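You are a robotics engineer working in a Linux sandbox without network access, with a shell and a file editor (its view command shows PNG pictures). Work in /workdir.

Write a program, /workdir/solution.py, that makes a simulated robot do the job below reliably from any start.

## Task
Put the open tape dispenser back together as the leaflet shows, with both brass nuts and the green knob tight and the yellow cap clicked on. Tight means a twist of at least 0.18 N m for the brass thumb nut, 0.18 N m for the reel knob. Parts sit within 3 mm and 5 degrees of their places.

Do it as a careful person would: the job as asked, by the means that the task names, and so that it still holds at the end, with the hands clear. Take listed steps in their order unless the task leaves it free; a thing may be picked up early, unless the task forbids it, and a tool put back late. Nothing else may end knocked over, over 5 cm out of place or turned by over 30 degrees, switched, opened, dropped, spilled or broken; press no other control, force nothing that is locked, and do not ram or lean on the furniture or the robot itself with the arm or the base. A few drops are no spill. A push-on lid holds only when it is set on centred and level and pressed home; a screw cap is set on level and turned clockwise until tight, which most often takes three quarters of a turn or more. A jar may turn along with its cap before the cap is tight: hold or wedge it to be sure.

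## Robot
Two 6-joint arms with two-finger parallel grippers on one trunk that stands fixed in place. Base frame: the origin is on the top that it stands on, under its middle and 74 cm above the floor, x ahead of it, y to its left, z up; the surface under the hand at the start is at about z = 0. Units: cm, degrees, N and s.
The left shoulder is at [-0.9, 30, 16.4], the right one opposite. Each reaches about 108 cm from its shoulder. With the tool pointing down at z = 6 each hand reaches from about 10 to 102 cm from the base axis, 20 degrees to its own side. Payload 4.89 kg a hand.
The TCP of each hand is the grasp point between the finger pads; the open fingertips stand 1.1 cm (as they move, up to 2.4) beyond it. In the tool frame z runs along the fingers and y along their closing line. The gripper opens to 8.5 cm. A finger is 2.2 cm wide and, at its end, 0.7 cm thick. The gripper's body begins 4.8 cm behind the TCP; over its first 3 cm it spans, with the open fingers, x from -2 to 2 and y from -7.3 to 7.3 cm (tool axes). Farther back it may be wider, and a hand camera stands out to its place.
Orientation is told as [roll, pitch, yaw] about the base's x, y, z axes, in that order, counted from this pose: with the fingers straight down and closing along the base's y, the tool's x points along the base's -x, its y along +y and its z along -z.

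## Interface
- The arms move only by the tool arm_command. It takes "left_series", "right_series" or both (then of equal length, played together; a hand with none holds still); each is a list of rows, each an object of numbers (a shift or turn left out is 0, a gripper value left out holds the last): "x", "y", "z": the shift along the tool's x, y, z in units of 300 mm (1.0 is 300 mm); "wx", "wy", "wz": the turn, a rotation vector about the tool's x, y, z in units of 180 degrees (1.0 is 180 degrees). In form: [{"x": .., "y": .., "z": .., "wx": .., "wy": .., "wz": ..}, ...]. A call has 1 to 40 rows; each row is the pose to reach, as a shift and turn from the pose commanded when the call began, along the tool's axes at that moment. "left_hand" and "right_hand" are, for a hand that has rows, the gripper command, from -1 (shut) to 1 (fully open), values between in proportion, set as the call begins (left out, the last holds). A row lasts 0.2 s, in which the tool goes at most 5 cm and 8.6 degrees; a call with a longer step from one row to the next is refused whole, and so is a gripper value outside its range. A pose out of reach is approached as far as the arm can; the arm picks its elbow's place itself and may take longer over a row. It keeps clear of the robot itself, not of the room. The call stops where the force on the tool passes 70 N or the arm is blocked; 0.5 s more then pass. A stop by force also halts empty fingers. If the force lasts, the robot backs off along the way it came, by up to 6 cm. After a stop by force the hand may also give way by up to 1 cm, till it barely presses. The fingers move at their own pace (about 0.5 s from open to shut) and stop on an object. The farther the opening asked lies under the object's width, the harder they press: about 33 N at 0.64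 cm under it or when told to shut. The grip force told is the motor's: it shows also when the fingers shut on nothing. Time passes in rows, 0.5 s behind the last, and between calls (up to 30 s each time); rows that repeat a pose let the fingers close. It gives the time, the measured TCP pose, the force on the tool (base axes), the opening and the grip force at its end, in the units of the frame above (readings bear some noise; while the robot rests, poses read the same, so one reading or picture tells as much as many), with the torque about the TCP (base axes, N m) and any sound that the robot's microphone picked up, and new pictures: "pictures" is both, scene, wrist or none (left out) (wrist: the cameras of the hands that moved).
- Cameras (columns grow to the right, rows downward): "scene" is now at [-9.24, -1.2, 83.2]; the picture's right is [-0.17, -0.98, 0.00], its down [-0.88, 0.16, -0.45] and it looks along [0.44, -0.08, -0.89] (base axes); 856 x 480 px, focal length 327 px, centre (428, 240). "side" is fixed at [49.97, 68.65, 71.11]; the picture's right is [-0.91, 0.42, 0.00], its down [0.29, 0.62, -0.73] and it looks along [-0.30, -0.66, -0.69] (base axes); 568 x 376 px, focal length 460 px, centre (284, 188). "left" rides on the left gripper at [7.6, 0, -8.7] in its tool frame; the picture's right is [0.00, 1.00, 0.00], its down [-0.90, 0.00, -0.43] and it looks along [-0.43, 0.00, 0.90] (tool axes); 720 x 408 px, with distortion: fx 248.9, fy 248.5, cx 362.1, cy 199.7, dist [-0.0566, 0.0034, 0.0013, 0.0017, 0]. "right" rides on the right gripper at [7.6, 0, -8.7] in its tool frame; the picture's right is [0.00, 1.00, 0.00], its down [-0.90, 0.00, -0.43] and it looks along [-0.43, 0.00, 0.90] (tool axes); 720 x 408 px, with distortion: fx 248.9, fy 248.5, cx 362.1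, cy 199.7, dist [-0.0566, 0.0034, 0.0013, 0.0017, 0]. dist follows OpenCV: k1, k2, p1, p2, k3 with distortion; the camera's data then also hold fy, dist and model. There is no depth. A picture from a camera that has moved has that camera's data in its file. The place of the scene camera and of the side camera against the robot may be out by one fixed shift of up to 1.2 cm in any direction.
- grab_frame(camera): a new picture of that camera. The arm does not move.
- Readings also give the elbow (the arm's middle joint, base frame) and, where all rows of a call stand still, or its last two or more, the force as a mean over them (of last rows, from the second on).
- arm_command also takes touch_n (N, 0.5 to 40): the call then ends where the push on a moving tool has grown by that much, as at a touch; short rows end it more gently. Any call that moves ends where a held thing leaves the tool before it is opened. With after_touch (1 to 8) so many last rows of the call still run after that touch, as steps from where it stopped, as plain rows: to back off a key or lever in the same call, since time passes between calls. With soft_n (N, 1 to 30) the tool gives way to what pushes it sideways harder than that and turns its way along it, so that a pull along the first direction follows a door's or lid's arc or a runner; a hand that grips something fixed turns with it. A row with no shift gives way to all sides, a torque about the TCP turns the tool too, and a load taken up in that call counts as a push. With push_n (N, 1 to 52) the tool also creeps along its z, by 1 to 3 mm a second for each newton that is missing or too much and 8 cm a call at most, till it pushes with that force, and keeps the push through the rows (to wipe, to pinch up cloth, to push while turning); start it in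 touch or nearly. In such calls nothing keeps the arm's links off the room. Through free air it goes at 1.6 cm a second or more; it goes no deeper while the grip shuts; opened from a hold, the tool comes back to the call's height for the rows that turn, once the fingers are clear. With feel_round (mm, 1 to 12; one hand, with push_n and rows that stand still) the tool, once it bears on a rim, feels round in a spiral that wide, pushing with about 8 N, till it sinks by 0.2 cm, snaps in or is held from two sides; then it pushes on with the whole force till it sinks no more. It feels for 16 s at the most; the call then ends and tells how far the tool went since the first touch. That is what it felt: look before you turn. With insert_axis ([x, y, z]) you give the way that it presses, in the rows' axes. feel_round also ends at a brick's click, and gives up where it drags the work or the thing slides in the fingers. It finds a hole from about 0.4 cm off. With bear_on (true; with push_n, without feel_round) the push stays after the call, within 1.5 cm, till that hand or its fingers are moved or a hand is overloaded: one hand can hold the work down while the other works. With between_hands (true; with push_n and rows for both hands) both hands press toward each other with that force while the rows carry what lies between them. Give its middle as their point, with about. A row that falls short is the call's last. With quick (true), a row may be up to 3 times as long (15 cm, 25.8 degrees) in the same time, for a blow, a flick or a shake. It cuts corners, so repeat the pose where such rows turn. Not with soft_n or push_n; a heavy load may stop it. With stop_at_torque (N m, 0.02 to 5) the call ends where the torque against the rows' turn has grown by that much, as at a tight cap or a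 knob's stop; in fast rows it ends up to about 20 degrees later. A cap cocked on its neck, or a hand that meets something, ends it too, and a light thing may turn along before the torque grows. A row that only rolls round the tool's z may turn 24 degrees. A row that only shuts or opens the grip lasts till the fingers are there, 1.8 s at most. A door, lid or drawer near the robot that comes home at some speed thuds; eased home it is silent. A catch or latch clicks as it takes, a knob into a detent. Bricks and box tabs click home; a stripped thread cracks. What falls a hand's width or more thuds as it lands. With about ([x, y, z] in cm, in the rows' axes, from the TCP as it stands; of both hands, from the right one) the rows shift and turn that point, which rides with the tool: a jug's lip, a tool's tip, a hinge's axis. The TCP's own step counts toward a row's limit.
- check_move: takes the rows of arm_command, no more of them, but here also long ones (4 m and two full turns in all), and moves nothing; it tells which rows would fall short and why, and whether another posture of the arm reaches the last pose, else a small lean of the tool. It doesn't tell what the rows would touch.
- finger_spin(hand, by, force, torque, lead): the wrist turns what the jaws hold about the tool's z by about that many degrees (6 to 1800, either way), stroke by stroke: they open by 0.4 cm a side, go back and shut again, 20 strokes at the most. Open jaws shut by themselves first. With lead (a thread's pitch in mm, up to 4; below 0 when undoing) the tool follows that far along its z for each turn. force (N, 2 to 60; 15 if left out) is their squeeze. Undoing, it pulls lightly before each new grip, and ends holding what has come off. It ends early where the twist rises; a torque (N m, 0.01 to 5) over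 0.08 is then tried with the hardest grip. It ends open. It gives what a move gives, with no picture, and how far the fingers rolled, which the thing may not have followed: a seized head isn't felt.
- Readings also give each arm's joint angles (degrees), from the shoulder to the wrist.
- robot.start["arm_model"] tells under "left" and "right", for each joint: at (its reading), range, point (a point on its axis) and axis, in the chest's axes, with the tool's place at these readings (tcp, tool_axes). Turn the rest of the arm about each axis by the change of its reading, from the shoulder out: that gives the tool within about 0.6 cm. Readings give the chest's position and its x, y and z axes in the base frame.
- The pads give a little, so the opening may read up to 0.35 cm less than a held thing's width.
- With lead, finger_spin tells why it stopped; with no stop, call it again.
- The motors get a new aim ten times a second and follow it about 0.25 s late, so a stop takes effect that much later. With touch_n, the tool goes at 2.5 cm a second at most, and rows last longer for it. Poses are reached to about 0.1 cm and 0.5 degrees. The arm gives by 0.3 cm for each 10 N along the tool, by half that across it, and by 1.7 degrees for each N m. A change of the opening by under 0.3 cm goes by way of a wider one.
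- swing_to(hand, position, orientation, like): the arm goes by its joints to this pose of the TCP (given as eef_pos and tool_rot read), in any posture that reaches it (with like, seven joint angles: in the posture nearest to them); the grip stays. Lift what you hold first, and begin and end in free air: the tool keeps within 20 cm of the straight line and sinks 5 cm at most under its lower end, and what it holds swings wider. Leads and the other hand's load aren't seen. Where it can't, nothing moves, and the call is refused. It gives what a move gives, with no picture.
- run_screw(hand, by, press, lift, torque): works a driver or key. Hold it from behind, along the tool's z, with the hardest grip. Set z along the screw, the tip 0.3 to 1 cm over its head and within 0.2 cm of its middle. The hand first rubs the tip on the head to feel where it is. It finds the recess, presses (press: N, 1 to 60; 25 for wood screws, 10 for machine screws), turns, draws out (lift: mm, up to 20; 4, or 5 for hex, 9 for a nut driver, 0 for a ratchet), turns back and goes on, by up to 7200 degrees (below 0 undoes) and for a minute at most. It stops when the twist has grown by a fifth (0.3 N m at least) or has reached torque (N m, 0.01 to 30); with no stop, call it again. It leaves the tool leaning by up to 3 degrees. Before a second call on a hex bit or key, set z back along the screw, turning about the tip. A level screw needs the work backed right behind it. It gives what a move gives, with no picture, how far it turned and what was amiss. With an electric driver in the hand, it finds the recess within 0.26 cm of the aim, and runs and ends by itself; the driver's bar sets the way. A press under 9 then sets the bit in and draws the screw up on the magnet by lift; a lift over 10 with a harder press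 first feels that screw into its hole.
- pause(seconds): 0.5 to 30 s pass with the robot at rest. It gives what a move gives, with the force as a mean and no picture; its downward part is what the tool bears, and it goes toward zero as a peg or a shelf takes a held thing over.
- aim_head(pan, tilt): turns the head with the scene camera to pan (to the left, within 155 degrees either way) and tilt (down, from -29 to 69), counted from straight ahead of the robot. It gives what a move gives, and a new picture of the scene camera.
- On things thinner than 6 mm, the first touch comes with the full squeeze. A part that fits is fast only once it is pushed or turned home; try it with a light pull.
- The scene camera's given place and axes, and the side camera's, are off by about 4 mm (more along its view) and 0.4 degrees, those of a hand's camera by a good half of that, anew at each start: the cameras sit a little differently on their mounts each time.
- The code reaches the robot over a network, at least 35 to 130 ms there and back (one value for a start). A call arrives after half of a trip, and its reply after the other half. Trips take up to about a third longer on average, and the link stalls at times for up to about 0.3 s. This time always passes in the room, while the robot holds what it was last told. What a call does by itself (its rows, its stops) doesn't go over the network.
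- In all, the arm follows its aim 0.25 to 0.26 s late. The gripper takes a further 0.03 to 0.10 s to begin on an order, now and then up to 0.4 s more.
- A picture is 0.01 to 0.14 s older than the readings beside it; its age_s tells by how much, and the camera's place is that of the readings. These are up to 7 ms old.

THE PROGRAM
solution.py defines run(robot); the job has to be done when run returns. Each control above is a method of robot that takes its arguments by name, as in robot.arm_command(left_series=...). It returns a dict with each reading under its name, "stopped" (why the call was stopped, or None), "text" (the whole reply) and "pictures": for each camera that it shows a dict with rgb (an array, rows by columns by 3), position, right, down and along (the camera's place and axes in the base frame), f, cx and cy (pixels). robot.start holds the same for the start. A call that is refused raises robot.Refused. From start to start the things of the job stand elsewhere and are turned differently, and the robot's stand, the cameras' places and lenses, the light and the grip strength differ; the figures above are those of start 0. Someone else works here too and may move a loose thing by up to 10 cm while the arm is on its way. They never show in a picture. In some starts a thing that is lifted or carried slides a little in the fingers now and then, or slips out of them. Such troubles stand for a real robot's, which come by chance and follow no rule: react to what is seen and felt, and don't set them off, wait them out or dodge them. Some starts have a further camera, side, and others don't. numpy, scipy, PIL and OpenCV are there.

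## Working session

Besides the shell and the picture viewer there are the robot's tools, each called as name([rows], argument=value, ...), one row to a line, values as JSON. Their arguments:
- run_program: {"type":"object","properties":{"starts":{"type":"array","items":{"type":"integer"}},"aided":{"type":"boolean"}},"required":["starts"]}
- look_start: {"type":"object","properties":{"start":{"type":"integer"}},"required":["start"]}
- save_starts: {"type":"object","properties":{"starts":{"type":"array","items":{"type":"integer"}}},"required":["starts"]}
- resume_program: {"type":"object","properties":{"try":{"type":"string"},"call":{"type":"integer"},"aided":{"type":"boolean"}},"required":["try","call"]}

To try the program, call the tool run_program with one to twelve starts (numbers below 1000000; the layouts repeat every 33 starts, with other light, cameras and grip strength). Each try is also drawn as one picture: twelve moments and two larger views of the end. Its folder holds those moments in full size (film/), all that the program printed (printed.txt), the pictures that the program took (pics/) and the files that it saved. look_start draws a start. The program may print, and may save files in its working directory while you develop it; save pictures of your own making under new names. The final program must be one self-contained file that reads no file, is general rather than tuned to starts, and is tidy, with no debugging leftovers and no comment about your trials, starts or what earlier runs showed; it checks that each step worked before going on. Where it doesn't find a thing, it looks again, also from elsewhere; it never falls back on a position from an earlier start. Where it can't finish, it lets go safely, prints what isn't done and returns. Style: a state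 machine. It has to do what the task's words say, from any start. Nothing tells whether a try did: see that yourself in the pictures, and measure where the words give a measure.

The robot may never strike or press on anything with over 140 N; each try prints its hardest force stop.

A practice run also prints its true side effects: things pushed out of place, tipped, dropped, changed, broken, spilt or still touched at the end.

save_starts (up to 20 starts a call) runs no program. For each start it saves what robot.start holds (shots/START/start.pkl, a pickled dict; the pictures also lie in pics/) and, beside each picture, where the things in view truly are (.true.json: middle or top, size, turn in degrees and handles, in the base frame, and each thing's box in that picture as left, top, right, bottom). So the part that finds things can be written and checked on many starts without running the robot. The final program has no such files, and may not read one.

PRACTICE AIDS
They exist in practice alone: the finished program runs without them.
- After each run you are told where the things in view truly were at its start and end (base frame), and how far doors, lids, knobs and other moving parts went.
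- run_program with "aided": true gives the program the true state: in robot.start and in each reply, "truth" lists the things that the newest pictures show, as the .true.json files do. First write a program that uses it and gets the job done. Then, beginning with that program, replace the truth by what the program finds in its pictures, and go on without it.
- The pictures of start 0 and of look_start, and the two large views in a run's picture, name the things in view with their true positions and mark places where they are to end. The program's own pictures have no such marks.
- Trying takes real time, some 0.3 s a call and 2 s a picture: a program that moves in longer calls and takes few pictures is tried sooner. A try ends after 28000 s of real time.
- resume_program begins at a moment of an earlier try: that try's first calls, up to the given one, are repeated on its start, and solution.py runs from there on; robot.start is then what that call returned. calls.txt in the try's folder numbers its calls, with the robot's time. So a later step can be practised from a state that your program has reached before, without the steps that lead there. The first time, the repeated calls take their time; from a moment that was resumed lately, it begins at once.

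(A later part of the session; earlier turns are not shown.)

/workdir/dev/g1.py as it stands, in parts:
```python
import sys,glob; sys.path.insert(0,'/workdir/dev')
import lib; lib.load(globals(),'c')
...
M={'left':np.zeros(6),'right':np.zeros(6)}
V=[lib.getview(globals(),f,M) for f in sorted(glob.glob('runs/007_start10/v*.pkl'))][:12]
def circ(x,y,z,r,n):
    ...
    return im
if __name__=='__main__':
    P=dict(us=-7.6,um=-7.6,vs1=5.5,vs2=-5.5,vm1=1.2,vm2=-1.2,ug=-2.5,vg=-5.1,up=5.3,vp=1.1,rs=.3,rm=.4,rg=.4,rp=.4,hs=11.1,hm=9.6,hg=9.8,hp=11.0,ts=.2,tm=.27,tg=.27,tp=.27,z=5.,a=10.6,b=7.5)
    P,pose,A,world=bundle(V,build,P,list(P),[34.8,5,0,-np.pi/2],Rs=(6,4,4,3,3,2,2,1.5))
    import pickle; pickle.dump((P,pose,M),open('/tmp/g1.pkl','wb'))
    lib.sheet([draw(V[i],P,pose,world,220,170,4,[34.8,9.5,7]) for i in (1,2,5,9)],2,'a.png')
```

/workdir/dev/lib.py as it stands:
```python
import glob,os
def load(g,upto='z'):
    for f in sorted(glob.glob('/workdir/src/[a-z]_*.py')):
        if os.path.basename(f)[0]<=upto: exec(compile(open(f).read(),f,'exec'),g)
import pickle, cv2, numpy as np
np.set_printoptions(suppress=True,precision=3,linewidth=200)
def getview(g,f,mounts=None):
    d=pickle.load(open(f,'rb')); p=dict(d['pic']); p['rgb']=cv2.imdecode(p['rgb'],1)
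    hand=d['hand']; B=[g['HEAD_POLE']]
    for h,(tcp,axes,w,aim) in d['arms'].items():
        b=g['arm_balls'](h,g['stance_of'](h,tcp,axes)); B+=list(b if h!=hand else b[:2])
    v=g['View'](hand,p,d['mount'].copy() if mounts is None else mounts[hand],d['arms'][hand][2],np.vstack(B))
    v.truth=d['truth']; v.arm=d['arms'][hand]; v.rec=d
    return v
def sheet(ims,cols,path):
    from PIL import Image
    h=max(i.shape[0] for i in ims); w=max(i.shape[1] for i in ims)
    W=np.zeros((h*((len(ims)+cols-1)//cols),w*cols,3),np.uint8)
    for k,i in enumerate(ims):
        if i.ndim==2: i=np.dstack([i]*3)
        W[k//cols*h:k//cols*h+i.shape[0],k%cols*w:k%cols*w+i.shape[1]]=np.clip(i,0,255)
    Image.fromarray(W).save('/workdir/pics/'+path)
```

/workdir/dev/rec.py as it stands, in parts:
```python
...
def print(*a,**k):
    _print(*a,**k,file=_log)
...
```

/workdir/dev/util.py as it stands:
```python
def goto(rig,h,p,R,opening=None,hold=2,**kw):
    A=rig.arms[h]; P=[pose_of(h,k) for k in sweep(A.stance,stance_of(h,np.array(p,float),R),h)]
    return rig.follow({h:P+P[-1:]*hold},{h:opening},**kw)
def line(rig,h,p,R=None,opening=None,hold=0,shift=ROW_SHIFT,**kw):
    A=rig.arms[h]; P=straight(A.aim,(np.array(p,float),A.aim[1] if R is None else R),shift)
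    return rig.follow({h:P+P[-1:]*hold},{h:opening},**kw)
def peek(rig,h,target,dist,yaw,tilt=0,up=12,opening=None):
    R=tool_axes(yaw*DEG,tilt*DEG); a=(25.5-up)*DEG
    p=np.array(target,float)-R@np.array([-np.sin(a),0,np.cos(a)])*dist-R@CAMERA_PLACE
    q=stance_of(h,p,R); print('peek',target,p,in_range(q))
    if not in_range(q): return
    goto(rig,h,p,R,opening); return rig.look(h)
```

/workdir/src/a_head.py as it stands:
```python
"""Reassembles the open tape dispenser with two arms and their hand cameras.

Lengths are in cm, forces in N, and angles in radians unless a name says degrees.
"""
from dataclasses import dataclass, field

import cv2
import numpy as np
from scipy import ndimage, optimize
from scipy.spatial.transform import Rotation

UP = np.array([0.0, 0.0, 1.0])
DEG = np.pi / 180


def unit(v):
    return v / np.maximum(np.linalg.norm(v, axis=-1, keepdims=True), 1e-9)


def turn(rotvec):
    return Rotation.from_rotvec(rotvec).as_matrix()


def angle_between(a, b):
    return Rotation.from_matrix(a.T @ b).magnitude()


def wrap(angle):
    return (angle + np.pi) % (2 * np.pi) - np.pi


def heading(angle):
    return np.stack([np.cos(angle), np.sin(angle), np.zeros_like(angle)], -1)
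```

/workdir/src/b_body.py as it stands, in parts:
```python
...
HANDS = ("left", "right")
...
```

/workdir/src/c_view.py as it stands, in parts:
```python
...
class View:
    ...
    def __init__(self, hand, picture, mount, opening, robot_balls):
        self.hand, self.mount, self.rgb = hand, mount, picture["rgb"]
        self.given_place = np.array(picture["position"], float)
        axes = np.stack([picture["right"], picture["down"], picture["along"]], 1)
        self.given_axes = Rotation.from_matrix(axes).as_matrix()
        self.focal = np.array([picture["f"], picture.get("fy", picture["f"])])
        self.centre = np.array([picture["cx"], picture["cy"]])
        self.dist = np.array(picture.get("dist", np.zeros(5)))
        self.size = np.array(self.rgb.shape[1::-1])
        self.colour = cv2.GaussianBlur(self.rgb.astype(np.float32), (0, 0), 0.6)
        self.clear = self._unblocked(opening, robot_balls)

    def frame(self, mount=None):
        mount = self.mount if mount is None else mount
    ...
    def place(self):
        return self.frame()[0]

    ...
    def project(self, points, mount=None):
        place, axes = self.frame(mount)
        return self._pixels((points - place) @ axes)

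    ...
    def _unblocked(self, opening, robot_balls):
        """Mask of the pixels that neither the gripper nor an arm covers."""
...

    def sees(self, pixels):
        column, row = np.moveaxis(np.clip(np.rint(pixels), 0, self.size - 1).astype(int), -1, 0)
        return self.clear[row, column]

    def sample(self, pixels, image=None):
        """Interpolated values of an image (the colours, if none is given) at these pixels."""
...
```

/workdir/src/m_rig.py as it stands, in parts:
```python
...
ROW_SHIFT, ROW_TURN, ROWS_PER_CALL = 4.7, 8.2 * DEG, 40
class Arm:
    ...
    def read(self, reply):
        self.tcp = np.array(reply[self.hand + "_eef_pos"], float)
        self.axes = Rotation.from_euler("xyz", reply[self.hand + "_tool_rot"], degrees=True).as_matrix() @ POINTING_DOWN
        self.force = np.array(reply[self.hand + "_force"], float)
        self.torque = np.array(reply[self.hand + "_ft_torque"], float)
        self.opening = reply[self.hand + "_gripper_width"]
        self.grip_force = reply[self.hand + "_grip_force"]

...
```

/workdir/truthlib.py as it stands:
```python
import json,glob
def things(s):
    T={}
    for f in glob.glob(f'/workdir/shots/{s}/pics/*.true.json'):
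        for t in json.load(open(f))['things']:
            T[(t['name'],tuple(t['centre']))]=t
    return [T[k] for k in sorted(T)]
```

View /workdir/pics/a.png

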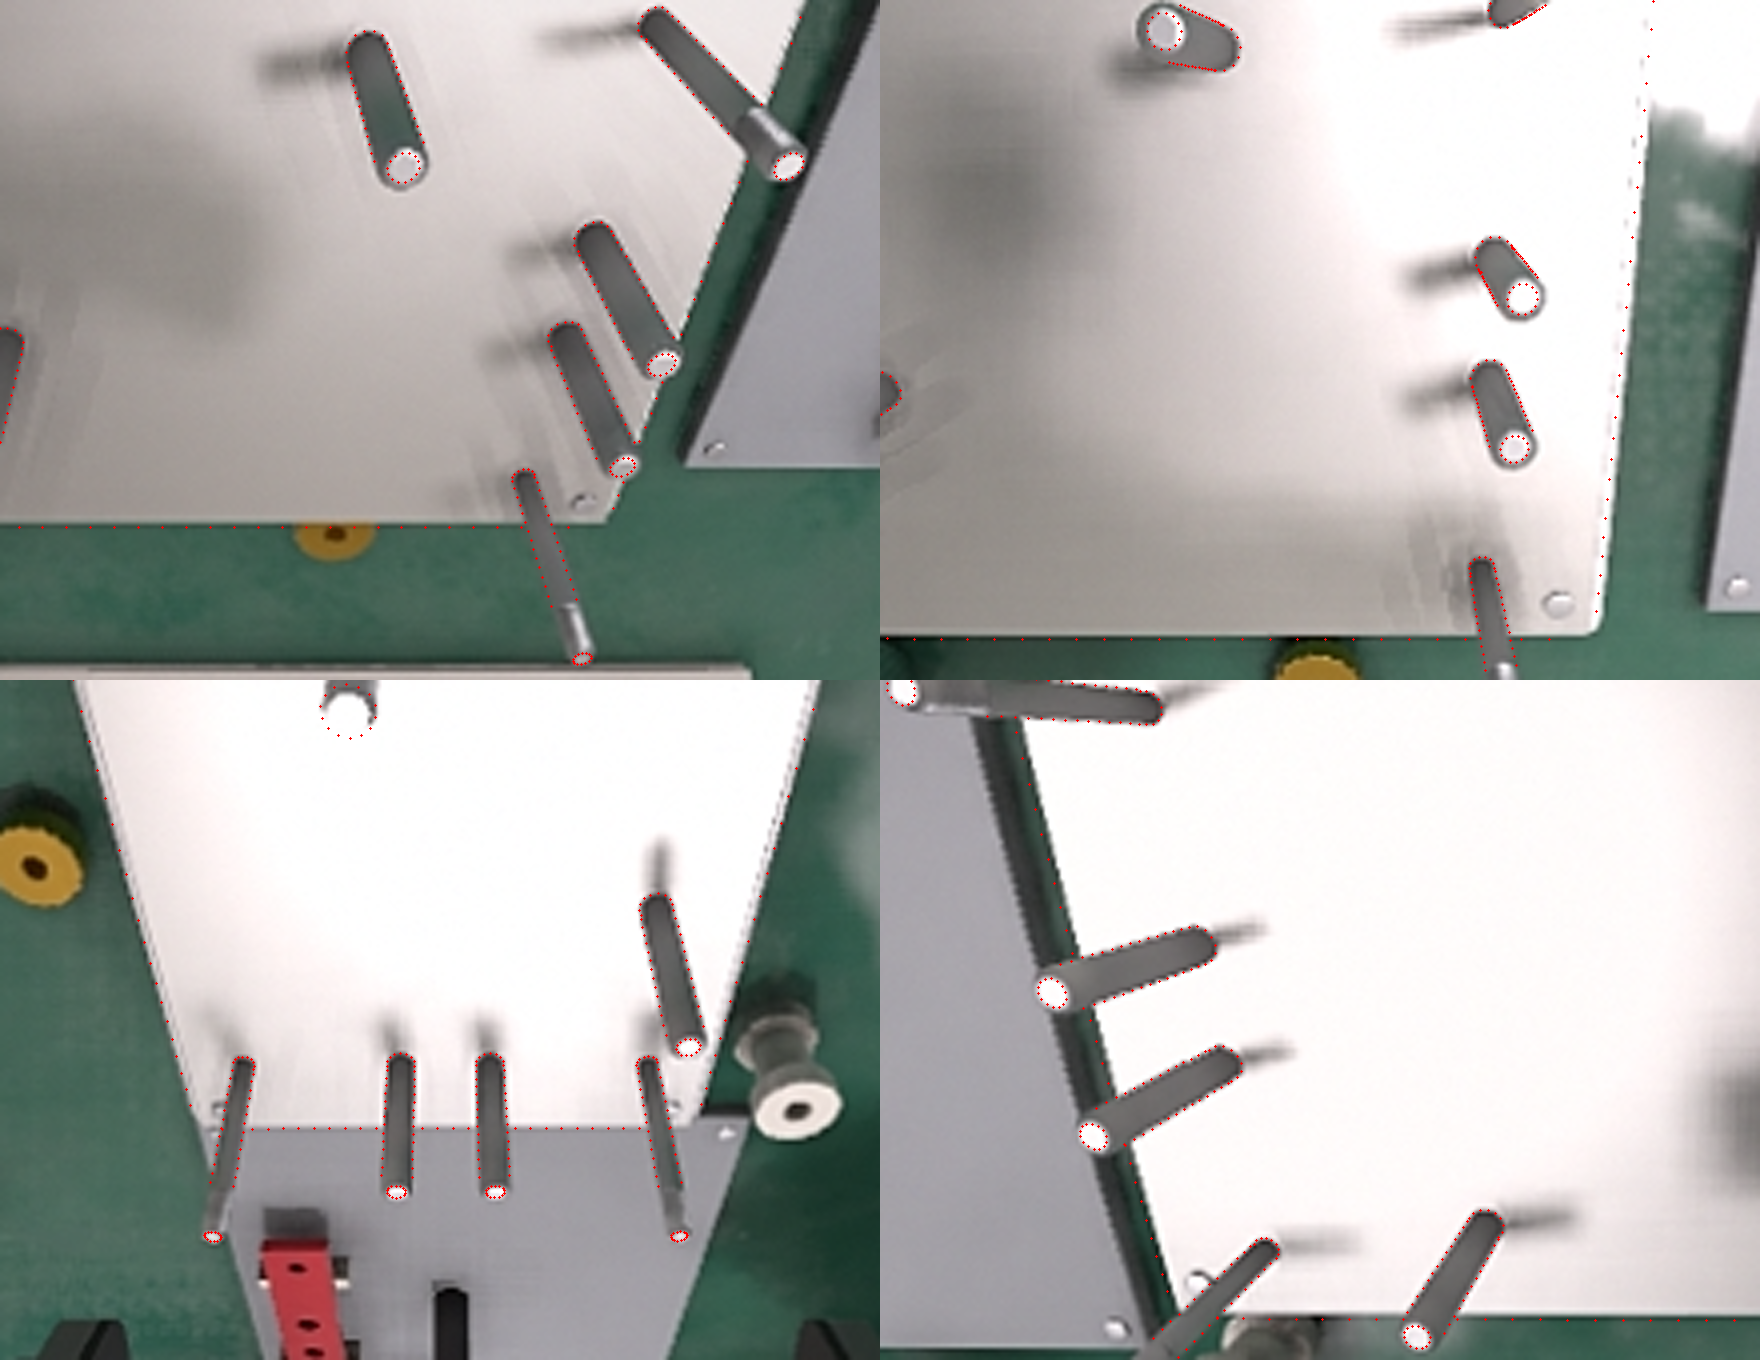

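```bash
cd /workdir && cat > src/d_fit.py <<'EOF'
# ---------------------------------------------------------------- fitting shapes to pictures

class Shape:
    """Edges in a thing's own frame: posts (x, y, radius, foot, top), level circles (x, y, z, radius), lines."""

    def __init__(self, posts=(), circles=(), lines=(), spacing=0.3):
        self.posts, self.spacing = np.reshape(posts, (-1, 5)), spacing
        points, tangents = [], []
        for x, y, z, radius in circles:
            angles = np.linspace(0, 2 * np.pi, int(np.clip(2 * np.pi * radius / spacing, 12, 48)), endpoint=False)
            points.append([x, y, z] + radius * heading(angles))
            tangents.append(heading(angles + np.pi / 2))
        for start, end in np.reshape(lines, (-1, 2, 3)):
            points.append(self._spread(start, end))
            tangents.append(np.tile(unit(end - start), (len(points[-1]), 1)))
        self.points, self.tangents = np.vstack(points), np.vstack(tangents)

    def _spread(self, start, end):
        count = int(np.clip(np.linalg.norm(end - start) / self.spacing, 1, 20))
        return start + (end - start) * (np.arange(count)[:, None] + 0.5) / count

    def hides(self, points, eye):
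        """Which of these points a post covers from the eye."""
        x, y, radius, foot, top = self.posts.T[:, :, None]
        ray = eye - points
        rise = np.where(np.abs(ray[:, 2]) < 1e-6, 1e-6, ray[:, 2])
        ends = np.sort([(foot + 0.03 - points[:, 2]) / rise, (top - 0.03 - points[:, 2]) / rise], axis=0).clip(0, 1)
        dx, dy = points[:, 0] - x, points[:, 1] - y
        nearest = np.clip(-(dx * ray[:, 0] + dy * ray[:, 1]) / np.maximum((ray[:, :2] ** 2).sum(1), 1e-9), *ends)
        inside = np.hypot(dx + nearest * ray[:, 0], dy + nearest * ray[:, 1]) < radius - 0.03
        return (inside & (ends[1] > ends[0])).any(0)

    def outline(self, eye):
        """Points on the edges that show from the eye, and the edges' directions there."""
        points, tangents = [self.points], [self.tangents]
        for x, y, radius, foot, top in self.posts:
            away = np.hypot(eye[0] - x, eye[1] - y)
            if away > 1.5 * radius and top - foot > 0.5:
                sides = heading(np.arctan2(eye[1] - y, eye[0] - x) + np.arccos(radius / away) * np.array([1, -1]))
                for side in radius * sides:
                    points.append(self._spread(side + [x, y, foot], side + [x, y, top]))
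                    tangents.append(np.tile(UP, (len(points[-1]), 1)))
        points, tangents = np.vstack(points), np.vstack(tangents)
        seen = ~self.hides(points, eye)
        return points[seen], tangents[seen]


class Body:
    """A shape at a place. `slack` tells how far a fit may shift and turn it along the base's axes."""

    def __init__(self, shape, origin, axes=np.eye(3), slack=(1, 1, 0, 0, 0, 0)):
        self.shape, self.origin, self.axes = shape, np.array(origin, float), np.array(axes, float)
        self.slack = np.array(slack, float)

    def local(self, points):
        return (points - self.origin) @ self.axes

    def world(self, points):
        return self.origin + np.asarray(points) @ self.axes.T

    def edges(self, view, others=()):
        """The points of its outline that a view can see, with their pixels and the edges' normals there."""
        points, tangents = self.shape.outline(self.local(view.place))
        points, tangents = self.world(points), tangents @ self.axes.T
        pixels = view.project(points)
        along = view.project(points + 0.05 * tangents) - pixels
        seen = view.sees(pixels) & (np.linalg.norm(along, axis=1) > 0.06)
        for other in others:
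            if other is not self:
                seen &= ~other.shape.hides(other.local(points), other.local(view.place))
        return points[seen], pixels[seen], unit(along[seen, ::-1] * [1, -1])


def nearest_edges(view, pixels, normals, reach):
    """How far along each normal the picture has an edge, and how distinct that is (0 to 1)."""
    steps = np.arange(-reach - 1, reach + 1.1, 0.5)
    line = pixels[:, None] + steps[:, None] * normals[:, None]
    aside = 0.5 * normals[:, None, ::-1] * [1, -1]
    profile = (view.sample(line + aside) + view.sample(line - aside)) / 2
    slope, steps = np.linalg.norm(profile[:, 2:] - profile[:, :-2], axis=2), steps[1:-1]
    inner = slope[:, 1:-1]
    peaks = (inner >= slope[:, 2:]) * (inner > slope[:, :-2]) * inner * np.exp(-1.4 * (steps[1:-1] / reach) ** 2)
    best, each = peaks.argmax(1) + 1, np.arange(len(pixels))
    before, peak, after = slope[each, best - 1], slope[each, best], slope[each, best + 1]
    offset = steps[best] + np.clip(0.25 * (before - after) / np.minimum(before - 2 * peak + after, -1e-6), -0.5, 0.5)
    return offset, (peaks.max(1) > 0) * peak ** 2 / (peak ** 2 + 10.0 ** 2)


MOUNT_SLACK = np.array([0.3, 0.3, 0.5, 0.3 * DEG, 0.3 * DEG, 0.3 * DEG])


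def adjust(bodies, views, reaches=(4, 3, 2, 1.5, 1.5), others=(), calibrate=()):
    """Moves the bodies, and the camera mounts of the hands in `calibrate`, till the outlines lie on edges."""
    slack = np.concatenate([body.slack for body in bodies] + [MOUNT_SLACK] * len(calibrate))
    mounts = [next(view.mount for view in views if view.hand == hand) for hand in calibrate]
    moved = np.concatenate([np.zeros(6 * len(bodies)), *mounts]) / np.maximum(slack, 1e-9)
    for reach in reaches:
        blocks, misses, weights = [], [], []
        for (index, body), view in itertools.product(enumerate(bodies), views):
            points, pixels, normals = body.edges(view, others)
            if len(points) < 6:
                continue
            miss, weight = nearest_edges(view, pixels, normals, reach)
            shift = ((view.project(points[:, None] + 0.01 * np.eye(3)) - pixels[:, None]) * normals[:, None]).sum(2) / 0.01
            block = np.zeros((len(points), len(slack)))
            block[:, 6 * index:6 * index + 6] = np.hstack([shift, np.cross(points - body.origin, shift)])
            if view.hand in calibrate:
                first = 6 * (len(bodies) + calibrate.index(view.hand))
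                block[:, first:first + 6] = -np.hstack([shift @ view.given_axes,
                                                        np.cross(points - view.place, shift) @ view.given_axes])
            blocks.append(block * slack), misses.append(miss), weights.append(weight)
        if not blocks:
            return
        block, miss, weight = np.vstack(blocks), np.concatenate(misses), np.concatenate(weights)
        step = np.zeros(len(slack))
        for scale in np.geomspace(reach, max(reach / 5, 0.35), 4):
            robust = weight / (1 + ((miss - block @ step) / scale) ** 2)
            step = np.linalg.solve(block.T @ (block * robust[:, None]) + np.eye(len(slack)),
                                   block.T @ (robust * miss) - moved)
        moved += step
        changes = (step * slack).reshape(-1, 6)
        for body, change in zip(bodies, changes):
            body.origin, body.axes = body.origin + change[:3], turn(change[3:]) @ body.axes
        for mount, change in zip(mounts, changes[len(bodies):]):
            mount += change


def edge_match(view, pixels, normals):
    """How well the picture's edges at these pixels run across these normals (-1 to 1)."""
    doubled = np.stack([normals[..., 0] ** 2 - normals[..., 1] ** 2, 2 * normals[..., 0] * normals[..., 1]], -1)
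    return (view.sample(pixels, view.grain) * doubled).sum(-1)
EOF
python3 - <<'EOF'
import re
s=open('/workdir/src/a_head.py').read()
s=s.replace("from dataclasses","import itertools\nfrom dataclasses")
open('/workdir/src/a_head.py','w').write(s)
s=open('/workdir/src/c_view.py').read()
s=s.replace("""        self.clear = self._unblocked(opening, robot_balls)
""","""        self.clear = self._unblocked(opening, robot_balls)
        self.grain = self._edge_directions()
""")
s=s.replace("""    def sees(self, pixels):""",'''    def _edge_directions(self):
        """For each pixel the doubled angle of its edge's normal, as a vector that is longer where it is distinct."""
        across, down = (cv2.Sobel(self.colour, cv2.CV_32F, *order, scale=1 / 8) for order in ((1, 0), (0, 1)))
        doubled = np.stack([(across ** 2 - down ** 2).sum(2), 2 * (across * down).sum(2)], -1)
        floor = 5.0 ** 2 + (0.03 * self.colour.sum(2)) ** 2 / 3
        return doubled / ((across ** 2 + down ** 2).sum(2) + floor)[..., None] * self.clear[..., None]

    def sees(self, pixels):''')
open('/workdir/src/c_view.py','w').write(s)
EOF
cat > dev/g2.py <<'EOF'
import sys,glob; sys.path.insert(0,'/workdir/dev')
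import lib; lib.load(globals(),'d')
import pickle
P,pose,M=pickle.load(open('/tmp/g1.pkl','rb'))
V=[lib.getview(globals(),f,M) for f in sorted(glob.glob('runs/007_start10/v*.pkl'))][:20]
def profile(V,c,R,H,name,z0=0):
    b=Body(Shape([(0,0,R,0,H)],[(0,0,H,R)]),[*c,z0])
    Vs=[v for v in V if v.sees(v.project(b.world([0,0,H])))]
    Vs=sorted(Vs,key=lambda v:np.linalg.norm(v.place-b.origin))[:5]
    if name=='hub': b=Body(Shape([(0,0,1.2,0,H)],[(0,0,H,1.2),(0,0,H,.45)]),[*c,z0])
    if name=='flange': b=Body(Shape([],[(0,0,H,1.9),(0,0,.3,4.6)]),[*c,z0])
    adjust([b],Vs)
    print(name,b.origin,len(Vs),[round(np.linalg.norm(v.place-b.origin)) for v in Vs])
    S=max(R,H)+.4; r=np.linspace(0,S,140); z=np.linspace(S-.2,-.2,140); a=np.linspace(0,2*np.pi,48,endpoint=False)
    X=b.origin+r[None,:,None,None]*heading(a)+z[:,None,None,None]*UP; E=0
    for v in Vs:
        p=v.project(X); n=unit((v.project(X+.02*heading(a+np.pi/2))-p)[...,::-1]*[1,-1])
        E=E+np.sqrt(np.linalg.norm(v.sample(p+.5*n)-v.sample(p-.5*n),axis=-1)).mean(-1)
    E=(E-E.min())/(E.max()-E.min()); im=cv2.resize(cv2.applyColorMap((E*255).astype(np.uint8),cv2.COLORMAP_INFERNO)[...,::-1].copy(),(420,420))
    pk=(E==ndimage.maximum_filter(E,7))&(E>.45)
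    print('   ',[(round(r[j],2),round(z[i],2),round(E[i,j],2)) for i,j in zip(*np.nonzero(pk))].__repr__().replace('np.float64','').replace('np.float32',''))
    cv2.putText(im,name+' %.1f'%S,(5,20),0,.7,(255,255,255),2); return im
if __name__=='__main__':
  ims=[profile(V,*a) for a in [((37.3,-15.9),4.6,4.6,'hub'),((46.1,-35.2),5.3,2.,'roll'),((50.1,-17),1.72,1.6,'knob'),((46,8.7),1.27,1.5,'nut'),((23.9,15.9),1.3,3.9,'spool'),((46.3,-4.7),1.17,3.,'feed'),((15.4,-2.1),1.2,3.,'pinch'),((34.5,31.4),.8,4.,'sleeve',.8)]]
  lib.sheet(ims,4,'a.png')
EOF
time python3 dev/g2.py; python3 -c "
import pickle
d=pickle.load(open('runs/004_start0/flange.pkl','rb')); print(type(d), d.keys() if hasattr(d,'keys') else len(d))"
```

```text
hub [ 37.236 -15.896   0.   ] 5 [19, 19, 30, 31, 31]
    [((0.43), (4.58), (1.0)), ((1.29), (4.58), (0.59)), ((3.53), (2.43), (0.46)), ((3.71), (2.14), (0.45)), ((4.53), (1.24), (0.52))]
roll [ 45.99  -35.362   0.   ] 5 [18, 18, 23, 24, 47]
    [((0.0), (4.88), (0.48)), ((0.0), (4.19), (0.51)), ((3.9), (2.67), (0.46)), ((4.14), (2.47), (0.47)), ((4.43), (2.42), (0.5)), ((3.85), (1.97), (1.0)), ((5.21), (1.97), (0.75)), ((3.03), (1.15), (0.47)), ((2.75), (0.91), (0.47)), ((2.5), (0.7), (0.46)), ((3.49), (0.54), (0.46)), ((3.69), (0.05), (0.47)), ((5.29), (0.01), (0.47))]
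knob [ 49.975 -17.      0.   ] 5 [15, 16, 27, 27, 36]
    [((0.0), (1.9), (0.74)), ((0.44), (1.58), (1.0)), ((1.71), (1.57), (0.69)), ((0.02), (1.25), (0.61))]
nut [45.929  8.701  0.   ] 5 [27, 27, 29, 30, 30]
    [((0.36), (1.49), (1.0)), ((1.24), (1.48), (0.93)), ((0.0), (0.93), (0.65)), ((0.07), (0.88), (0.63))]
spool [23.862 15.885  0.   ] 5 [28, 29, 29, 31, 32]
    [((0.43), (3.91), (1.0)), ((1.3), (3.88), (0.96)), ((0.0), (3.11), (0.59))]
feed [46.196 -4.686  0.   ] 5 [19, 23, 28, 30, 31]
    [((0.49), (3.2), (0.47)), ((0.0), (3.13), (0.45)), ((0.44), (2.96), (1.0)), ((1.15), (2.96), (0.89)), ((0.0), (2.81), (0.48)), ((0.39), (2.71), (0.58)), ((0.0), (2.52), (0.7))]
pinch [15.363 -2.064  0.   ] 5 [32, 32, 35, 35, 35]
    [((0.42), (2.98), (1.0)), ((1.17), (2.98), (0.75)), ((0.0), (2.54), (0.84)), ((0.83), (2.52), (0.55)), ((0.42), (2.03), (0.48)), ((0.0), (1.56), (0.45))]
sleeve [34.427 31.345  0.8  ] 5 [32, 35, 37, 38, 39]
    [((0.0), (4.2), (0.7)), ((0.54), (4.2), (0.75)), ((0.35), (3.98), (1.0)), ((0.79), (3.98), (0.88)), ((0.54), (3.76), (0.62)), ((0.0), (3.69), (0.77)), ((0.82), (3.57), (0.59)), ((0.22), (3.5), (0.54)), ((0.0), (3.28), (0.49)), ((0.82), (2.97), (0.61)), ((0.82), (2.05), (0.52)), ((0.82), (1.03), (0.53)), ((0.82), (0.12), (0.78))]
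<class 'dict'> dict_keys(['stopped', 'text', 'taken', 'truth', 'pic', 'state'])
real	0m17.942s
user	0m18.359s
sys	0m2.257s
```

View /workdir/pics/a.png

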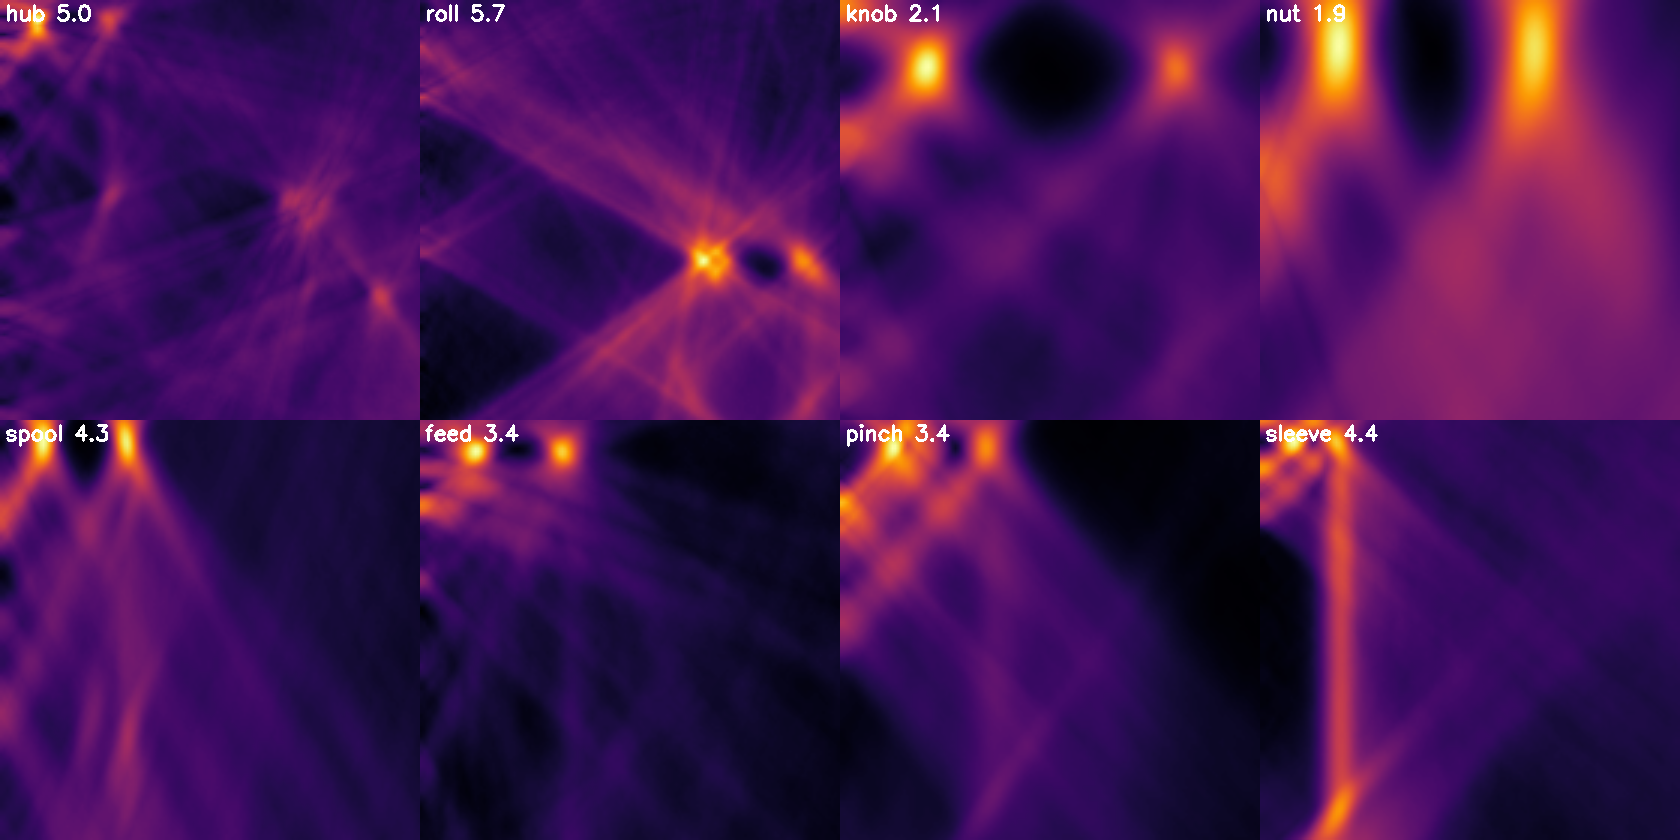

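```bash
cd /workdir && cat > src/e_things.py <<'EOF'
# ---------------------------------------------------------------- the dispenser

def tube(radius, height, bore):
    return Shape([(0, 0, radius, 0, height)], [(0, 0, height, radius), (0, 0, 0, radius), (0, 0, height, bore)])


def rectangle(half_x, half_y, z, trim=0.0):
    corners = np.array([[half_x, half_y, z], [-half_x, half_y, z], [-half_x, -half_y, z], [half_x, -half_y, z]])
    return [(a + trim * unit(b - a), b - trim * unit(b - a)) for a, b in zip(corners, np.roll(corners, -1, 0))]


PLATE = 5.0
SHAFTS = {"pinch": (-7.8, 1.23, 0.39, PLATE, 9.55), "feed": (-7.8, -1.23, 0.39, PLATE, 9.55),
          "far stud": (-7.8, 5.6, 0.29, PLATE, 10.9), "near stud": (-7.8, -5.6, 0.29, PLATE, 10.9),
          "guide": (-2.6, -5.0, 0.39, PLATE, 9.85), "spindle": (5.0, 1.4, 0.39, PLATE, 11.1)}
CASE = Shape([(x, y, radius, foot, top - 0.16) for x, y, radius, foot, top in SHAFTS.values()],
             [(x, y, top, 0.08 + 0.4 * radius) for x, y, radius, _, top in SHAFTS.values()]
             + [(x, y, PLATE, radius) for x, y, radius, _, _ in SHAFTS.values()],
             rectangle(10.49, 7.44, PLATE, trim=0.8))
SHAPES = {
    "bush": tube(0.8, 0.9, 0.43), "sleeve": tube(0.8, 4.0, 0.34), "feed": tube(1.16, 3.0, 0.43),
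    "pinch": tube(1.19, 3.0, 0.43), "nut": tube(1.25, 1.5, 0.35), "knob": tube(1.71, 1.6, 0.44),
    "cap": Shape([(0, 0, 0.8, 0, 1.2)], [(0, 0, 1.2, 0.8), (0, 0, 0, 0.8)]),
    "spool": Shape([(0, 0, 1.3, 3.3, 3.9), (0, 0, 1.3, 0, 0.6)], [(0, 0, 3.9, 1.3), (0, 0, 3.9, 0.43), (0, 0, 0, 1.3)]),
    "hub": Shape([(0, 0, 1.29, 2.43, 4.6), (0, 0, 3.75, 1.24, 2.14)],
                 [(0, 0, 4.6, 1.29), (0, 0, 4.6, 0.43), (0, 0, 2.43, 3.53), (0, 0, 1.24, 4.58)]),
    "roll": Shape([(0, 0, 5.27, 0, 2.0)], [(0, 0, 2.0, 5.25), (0, 0, 2.0, 3.83), (0, 0, 0, 5.27)]),
    "flange": Shape([(0, 0, 1.9, 0.3, 1.5)], [(0, 0, 1.5, 1.9), (0, 0, 1.5, 1.33), (0, 0, 0.3, 4.6)]),
    "bar": Shape([], [(0, y, 0.6, 0.35) for y in (-5.6, 5.6)] + [(0, y, 0.6, 0.44) for y in (-1.23, 1.23)],
                 rectangle(1.3, 6.8, 0.6, trim=0.2)),
}
EOF
cat >> dev/util.py <<'EOF'
KEY={'bush':'bush','nut':'nut','bar':'bar','spool':'spool','case':'case','sleeve':'sleeve','flange':'flange','hub':'hub','knob':'knob','feed':'feed','pinch':'pinch','cap':'cap','roll':'roll'}
def kind_of(name):
    w=name.split()
    if 'feed' in w: return 'feed'
    if 'pinch' in w: return 'pinch'
    return KEY.get(w[-1])
def truth_bodies(truth):
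    out={}
    for t in truth:
        k=kind_of(t['name'])
        if k is None or abs(t['centre'][1])>64: continue
        if k=='case': b=Body(CASE,[*t['centre'][:2],0],turn(t['yaw']*DEG*UP),(1,1,0,0,0,.05))
        elif k=='bar': b=Body(SHAPES[k],[*t['centre'][:2],2.0],turn(t['yaw']*DEG*UP),(1,1,0,0,0,.05))
        else: b=Body(SHAPES[k],[*t['centre'][:2],t['foot_top_z'][0]])
        b.kind=k; b.tilt=t['tilt']; b.true=np.array(t['centre']); b.t=t
        out[(k,tuple(t['centre']))]=b
    return list(out.values())
EOF
cat > dev/g3.py <<'EOF'
import sys,glob,time; sys.path.insert(0,'/workdir/dev')
import lib; lib.load(globals(),'e'); exec(open('dev/util.py').read().replace('shift=ROW_SHIFT','shift=4'))
import truthlib
for s in (0,1,3,9,17,26):
    M={'left':np.zeros(6),'right':np.zeros(6)}
    V=[lib.getview(globals(),f,M) for f in sorted(glob.glob(f'runs/006_start{s}/v*.pkl'))][:10]
    for h in HANDS:
        B=[b for b in truth_bodies(truthlib.things(s)) if b.tilt<3]
        t=time.time(); adjust(B,[v for v in V if v.hand==h],(4,3,2,1.5,1.5,1.5),calibrate=[h])
        c=[b for b in B if b.kind=='case'][0]
        print(s,h,M[h][:3],M[h][3:]/DEG,'case',(c.origin-c.true)[:2],round(np.arctan2(c.axes[1,0],c.axes[0,0])/DEG-c.t['yaw'],2),'med',np.median([(b.origin-b.true)[:2] for b in B],0),round(time.time()-t,1))
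EOF
PYTHONPATH=. python3 dev/g3.py
```

```text
Traceback (most recent call last):
  File "/workdir/dev/g3.py", line 2, in <module>
    import lib; lib.load(globals(),'e'); exec(open('dev/util.py').read().replace('shift=ROW_SHIFT','shift=4'))
    ^^^^^^^^^^
  File "/workdir/dev/lib.py", line 5, in <module>
    import pickle, cv2, numpy as np
ModuleNotFoundError: No module named 'cv2'
```

```bash
cd /workdir && echo $PYTHONPATH; sed -i "1s#.*#import sys,glob,time; sys.path[:0]=['/workdir/dev','/workdir']#" dev/g3.py; python3 dev/g3.py
```

```text
0 left [ 0.166  0.133 -0.119] [ 0.219 -0.053  0.071] case [-0.037  0.148] 0.19 med [-0.014  0.   ] 0.9
0 right [ 0.098  0.183 -0.16 ] [-0.086  0.065 -0.142] case [-0.113  0.055] 0.27 med [-0.125 -0.015] 1.1
1 left [-0.046  0.178  0.283] [-0.244 -0.018  0.255] case [-0.021 -0.073] -0.38 med [-0.025 -0.058] 1.2
1 right [ 0.222  0.105 -0.215] [ 0.046 -0.004 -0.054] case [-0.119  0.104] -0.39 med [-0.156 -0.005] 0.9
3 left [ 0.098  0.108 -0.229] [-0.092 -0.04  -0.036] case [-0.023 -0.083] -0.15 med [-0.06  -0.025] 1.2
3 right [ 0.058  0.291 -0.162] [-0.052 -0.025 -0.002] case [0.004 0.208] -0.23 med [0.    0.164] 0.9
9 left [0.467 0.192 0.179] [ 0.044 -0.109 -0.145] case [0.107 0.389] 0.05 med [ 0.102 -0.072] 1.0
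9 right [0.101 0.194 0.265] [-0.031  0.244 -0.023] case [-0.169  0.045] 0.22 med [-0.078  0.   ] 1.0
17 left [ 0.265 -0.187 -0.216] [0.312 0.026 0.049] case [-0.045  0.025] -0.07 med [-0.052 -0.022] 1.1
17 right [0.548 0.233 0.325] [ 0.094 -0.06  -0.068] case [-0.049  0.226] -0.17 med [-0.025  0.04 ] 0.9
26 left [-0.258  0.348  0.116] [ 0.042 -0.009  0.132] case [ 0.087 -0.002] 0.03 med [ 0.042 -0.064] 1.2
26 right [-0.102  0.36  -0.221] [-0.18  -0.084 -0.022] case [ 0.001 -0.049] -0.07 med [-0.008 -0.075] 1.1
```

```bash
cd /workdir && cat > dev/g4.py <<'EOF'
import sys,glob,time,pickle; sys.path[:0]=['/workdir/dev','/workdir']
import lib; lib.load(globals(),'e'); exec(open('dev/util.py').read().replace('shift=ROW_SHIFT','shift=4'))
import truthlib
ims=[]
xs=np.arange(90,-10,-.4); ys=np.arange(80,-70,-.4); G=np.stack([*np.meshgrid(xs,ys,indexing='ij'),np.zeros((len(xs),len(ys)))],-1)
for s in range(33):
    d=pickle.load(open(f'shots/{s}/start.pkl','rb')); T=truthlib.things(s)
    L=[t for t in T if 'leaflet' in t['name']]
    print(s,[(t['centre'][:2],t['yaw']) for t in L][:1],end='; ')
    if s%2==0 and s<24:
        p=d['pictures']['scene']; q=G-p['position']; z=q@p['along']
        uv=np.stack([q@p['right']/z*p['f']+p['cx'],q@p['down']/z*p['f']+p['cy']],-1).astype(np.float32)
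        im=cv2.remap(p['rgb'],uv,None,cv2.INTER_LINEAR)
        for x in range(0,90,20):
            for y in range(-60,80,20): cv2.circle(im,(int((80-y)/.4),int((90-x)/.4)),1,(255,0,0),-1)
        for b in truth_bodies(T): cv2.circle(im,(int((80-b.true[1])/.4),int((90-b.true[0])/.4)),4,(255,255,0),1)
        cv2.putText(im,str(s),(3,15),0,.6,(255,0,255),2); ims.append(im)
lib.sheet(ims,4,'a.png')
EOF
python3 dev/g4.py
```

```text
0 []; 1 []; 2 []; 3 []; 4 []; 5 [([64.2, 5.0], -90.0)]; 6 [([64.4, -5.8], -91.0)]; 7 [([64.3, -11.7], -87.0)]; 8 [([63.2, -2.5], -93.0)]; 9 []; 10 []; 11 []; 12 []; 13 []; 14 [([58.6, 0.2], -91.0)]; 15 []; 16 []; 17 []; 18 []; 19 [([54.2, 5.0], -90.0)]; 20 [([62.0, -5.8], -86.0)]; 21 []; 22 [([64.2, 5.0], -90.0)]; 23 []; 24 []; 25 []; 26 []; 27 [([64.9, -9.2], -89.0)]; 28 [([64.6, -0.2], -91.0)]; 29 []; 30 []; 31 []; 32 []; 
```

View /workdir/pics/a.png

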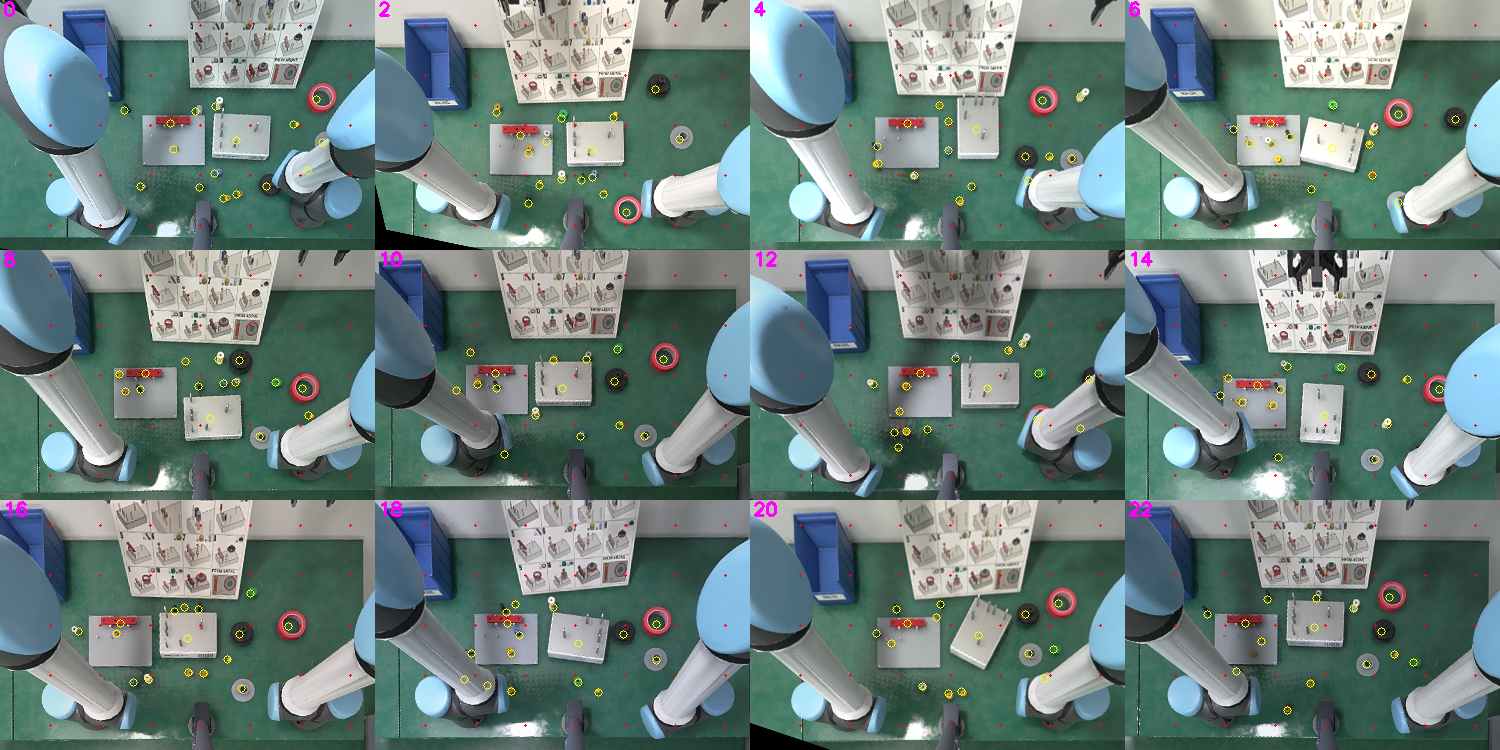

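```bash
cd /workdir && cat > dev/g5.py <<'EOF'
import sys,glob,time,pickle; sys.path[:0]=['/workdir/dev','/workdir']
import lib; lib.load(globals(),'e'); exec(open('dev/util.py').read().replace('shift=ROW_SHIFT','shift=4'))
import truthlib
def ortho(v,c,z,hx,hy,res=.05):
    xs=c[0]+np.arange(hx,-hx,-res); ys=c[1]+np.arange(hy,-hy,-res); G=np.stack([*np.meshgrid(xs,ys,indexing='ij'),np.full((len(xs),len(ys)),z)],-1)
    p=v.project(G); return cv2.remap(v.rgb,p.astype(np.float32),None,cv2.INTER_CUBIC),v.sees(p)
ims=[]
for s in (0,1,3,9,17,26):
    M={'left':np.zeros(6),'right':np.zeros(6)}
    V=[lib.getview(globals(),f,M) for f in sorted(glob.glob(f'runs/006_start{s}/v*.pkl'))]
    B=[b for b in truth_bodies(truthlib.things(s)) if b.tilt<3]
    for h in HANDS: adjust(B,[v for v in V if v.hand==h],(4,3,2,1.5,1.5,1.5),calibrate=[h])
    bar=[b for b in B if b.kind=='bar'][0]
    O=[ortho(v,bar.origin-[8,0,0],.8,14,14,.05) for v in V]
    A=np.array([np.where(m[...,None],i,np.nan) for i,m in O],np.float32); im=np.nan_to_num(np.nanmedian(A,0)).astype(np.uint8).copy()
    for k in range(-14,15,2):
        cv2.putText(im,str(-k),(int((k+14)*20)-6,12),0,.35,(255,255,0),1); cv2.putText(im,str(-k-8),(0,int((k+14)*20)+4),0,.35,(255,255,0),1)
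        cv2.line(im,(int((k+14)*20),14),(int((k+14)*20),24),(255,255,0))
    ims.append(im)
lib.sheet(ims,3,'a.png')
EOF
python3 dev/g5.py 2>&1 | tail -3
```

```text
(no output)
```

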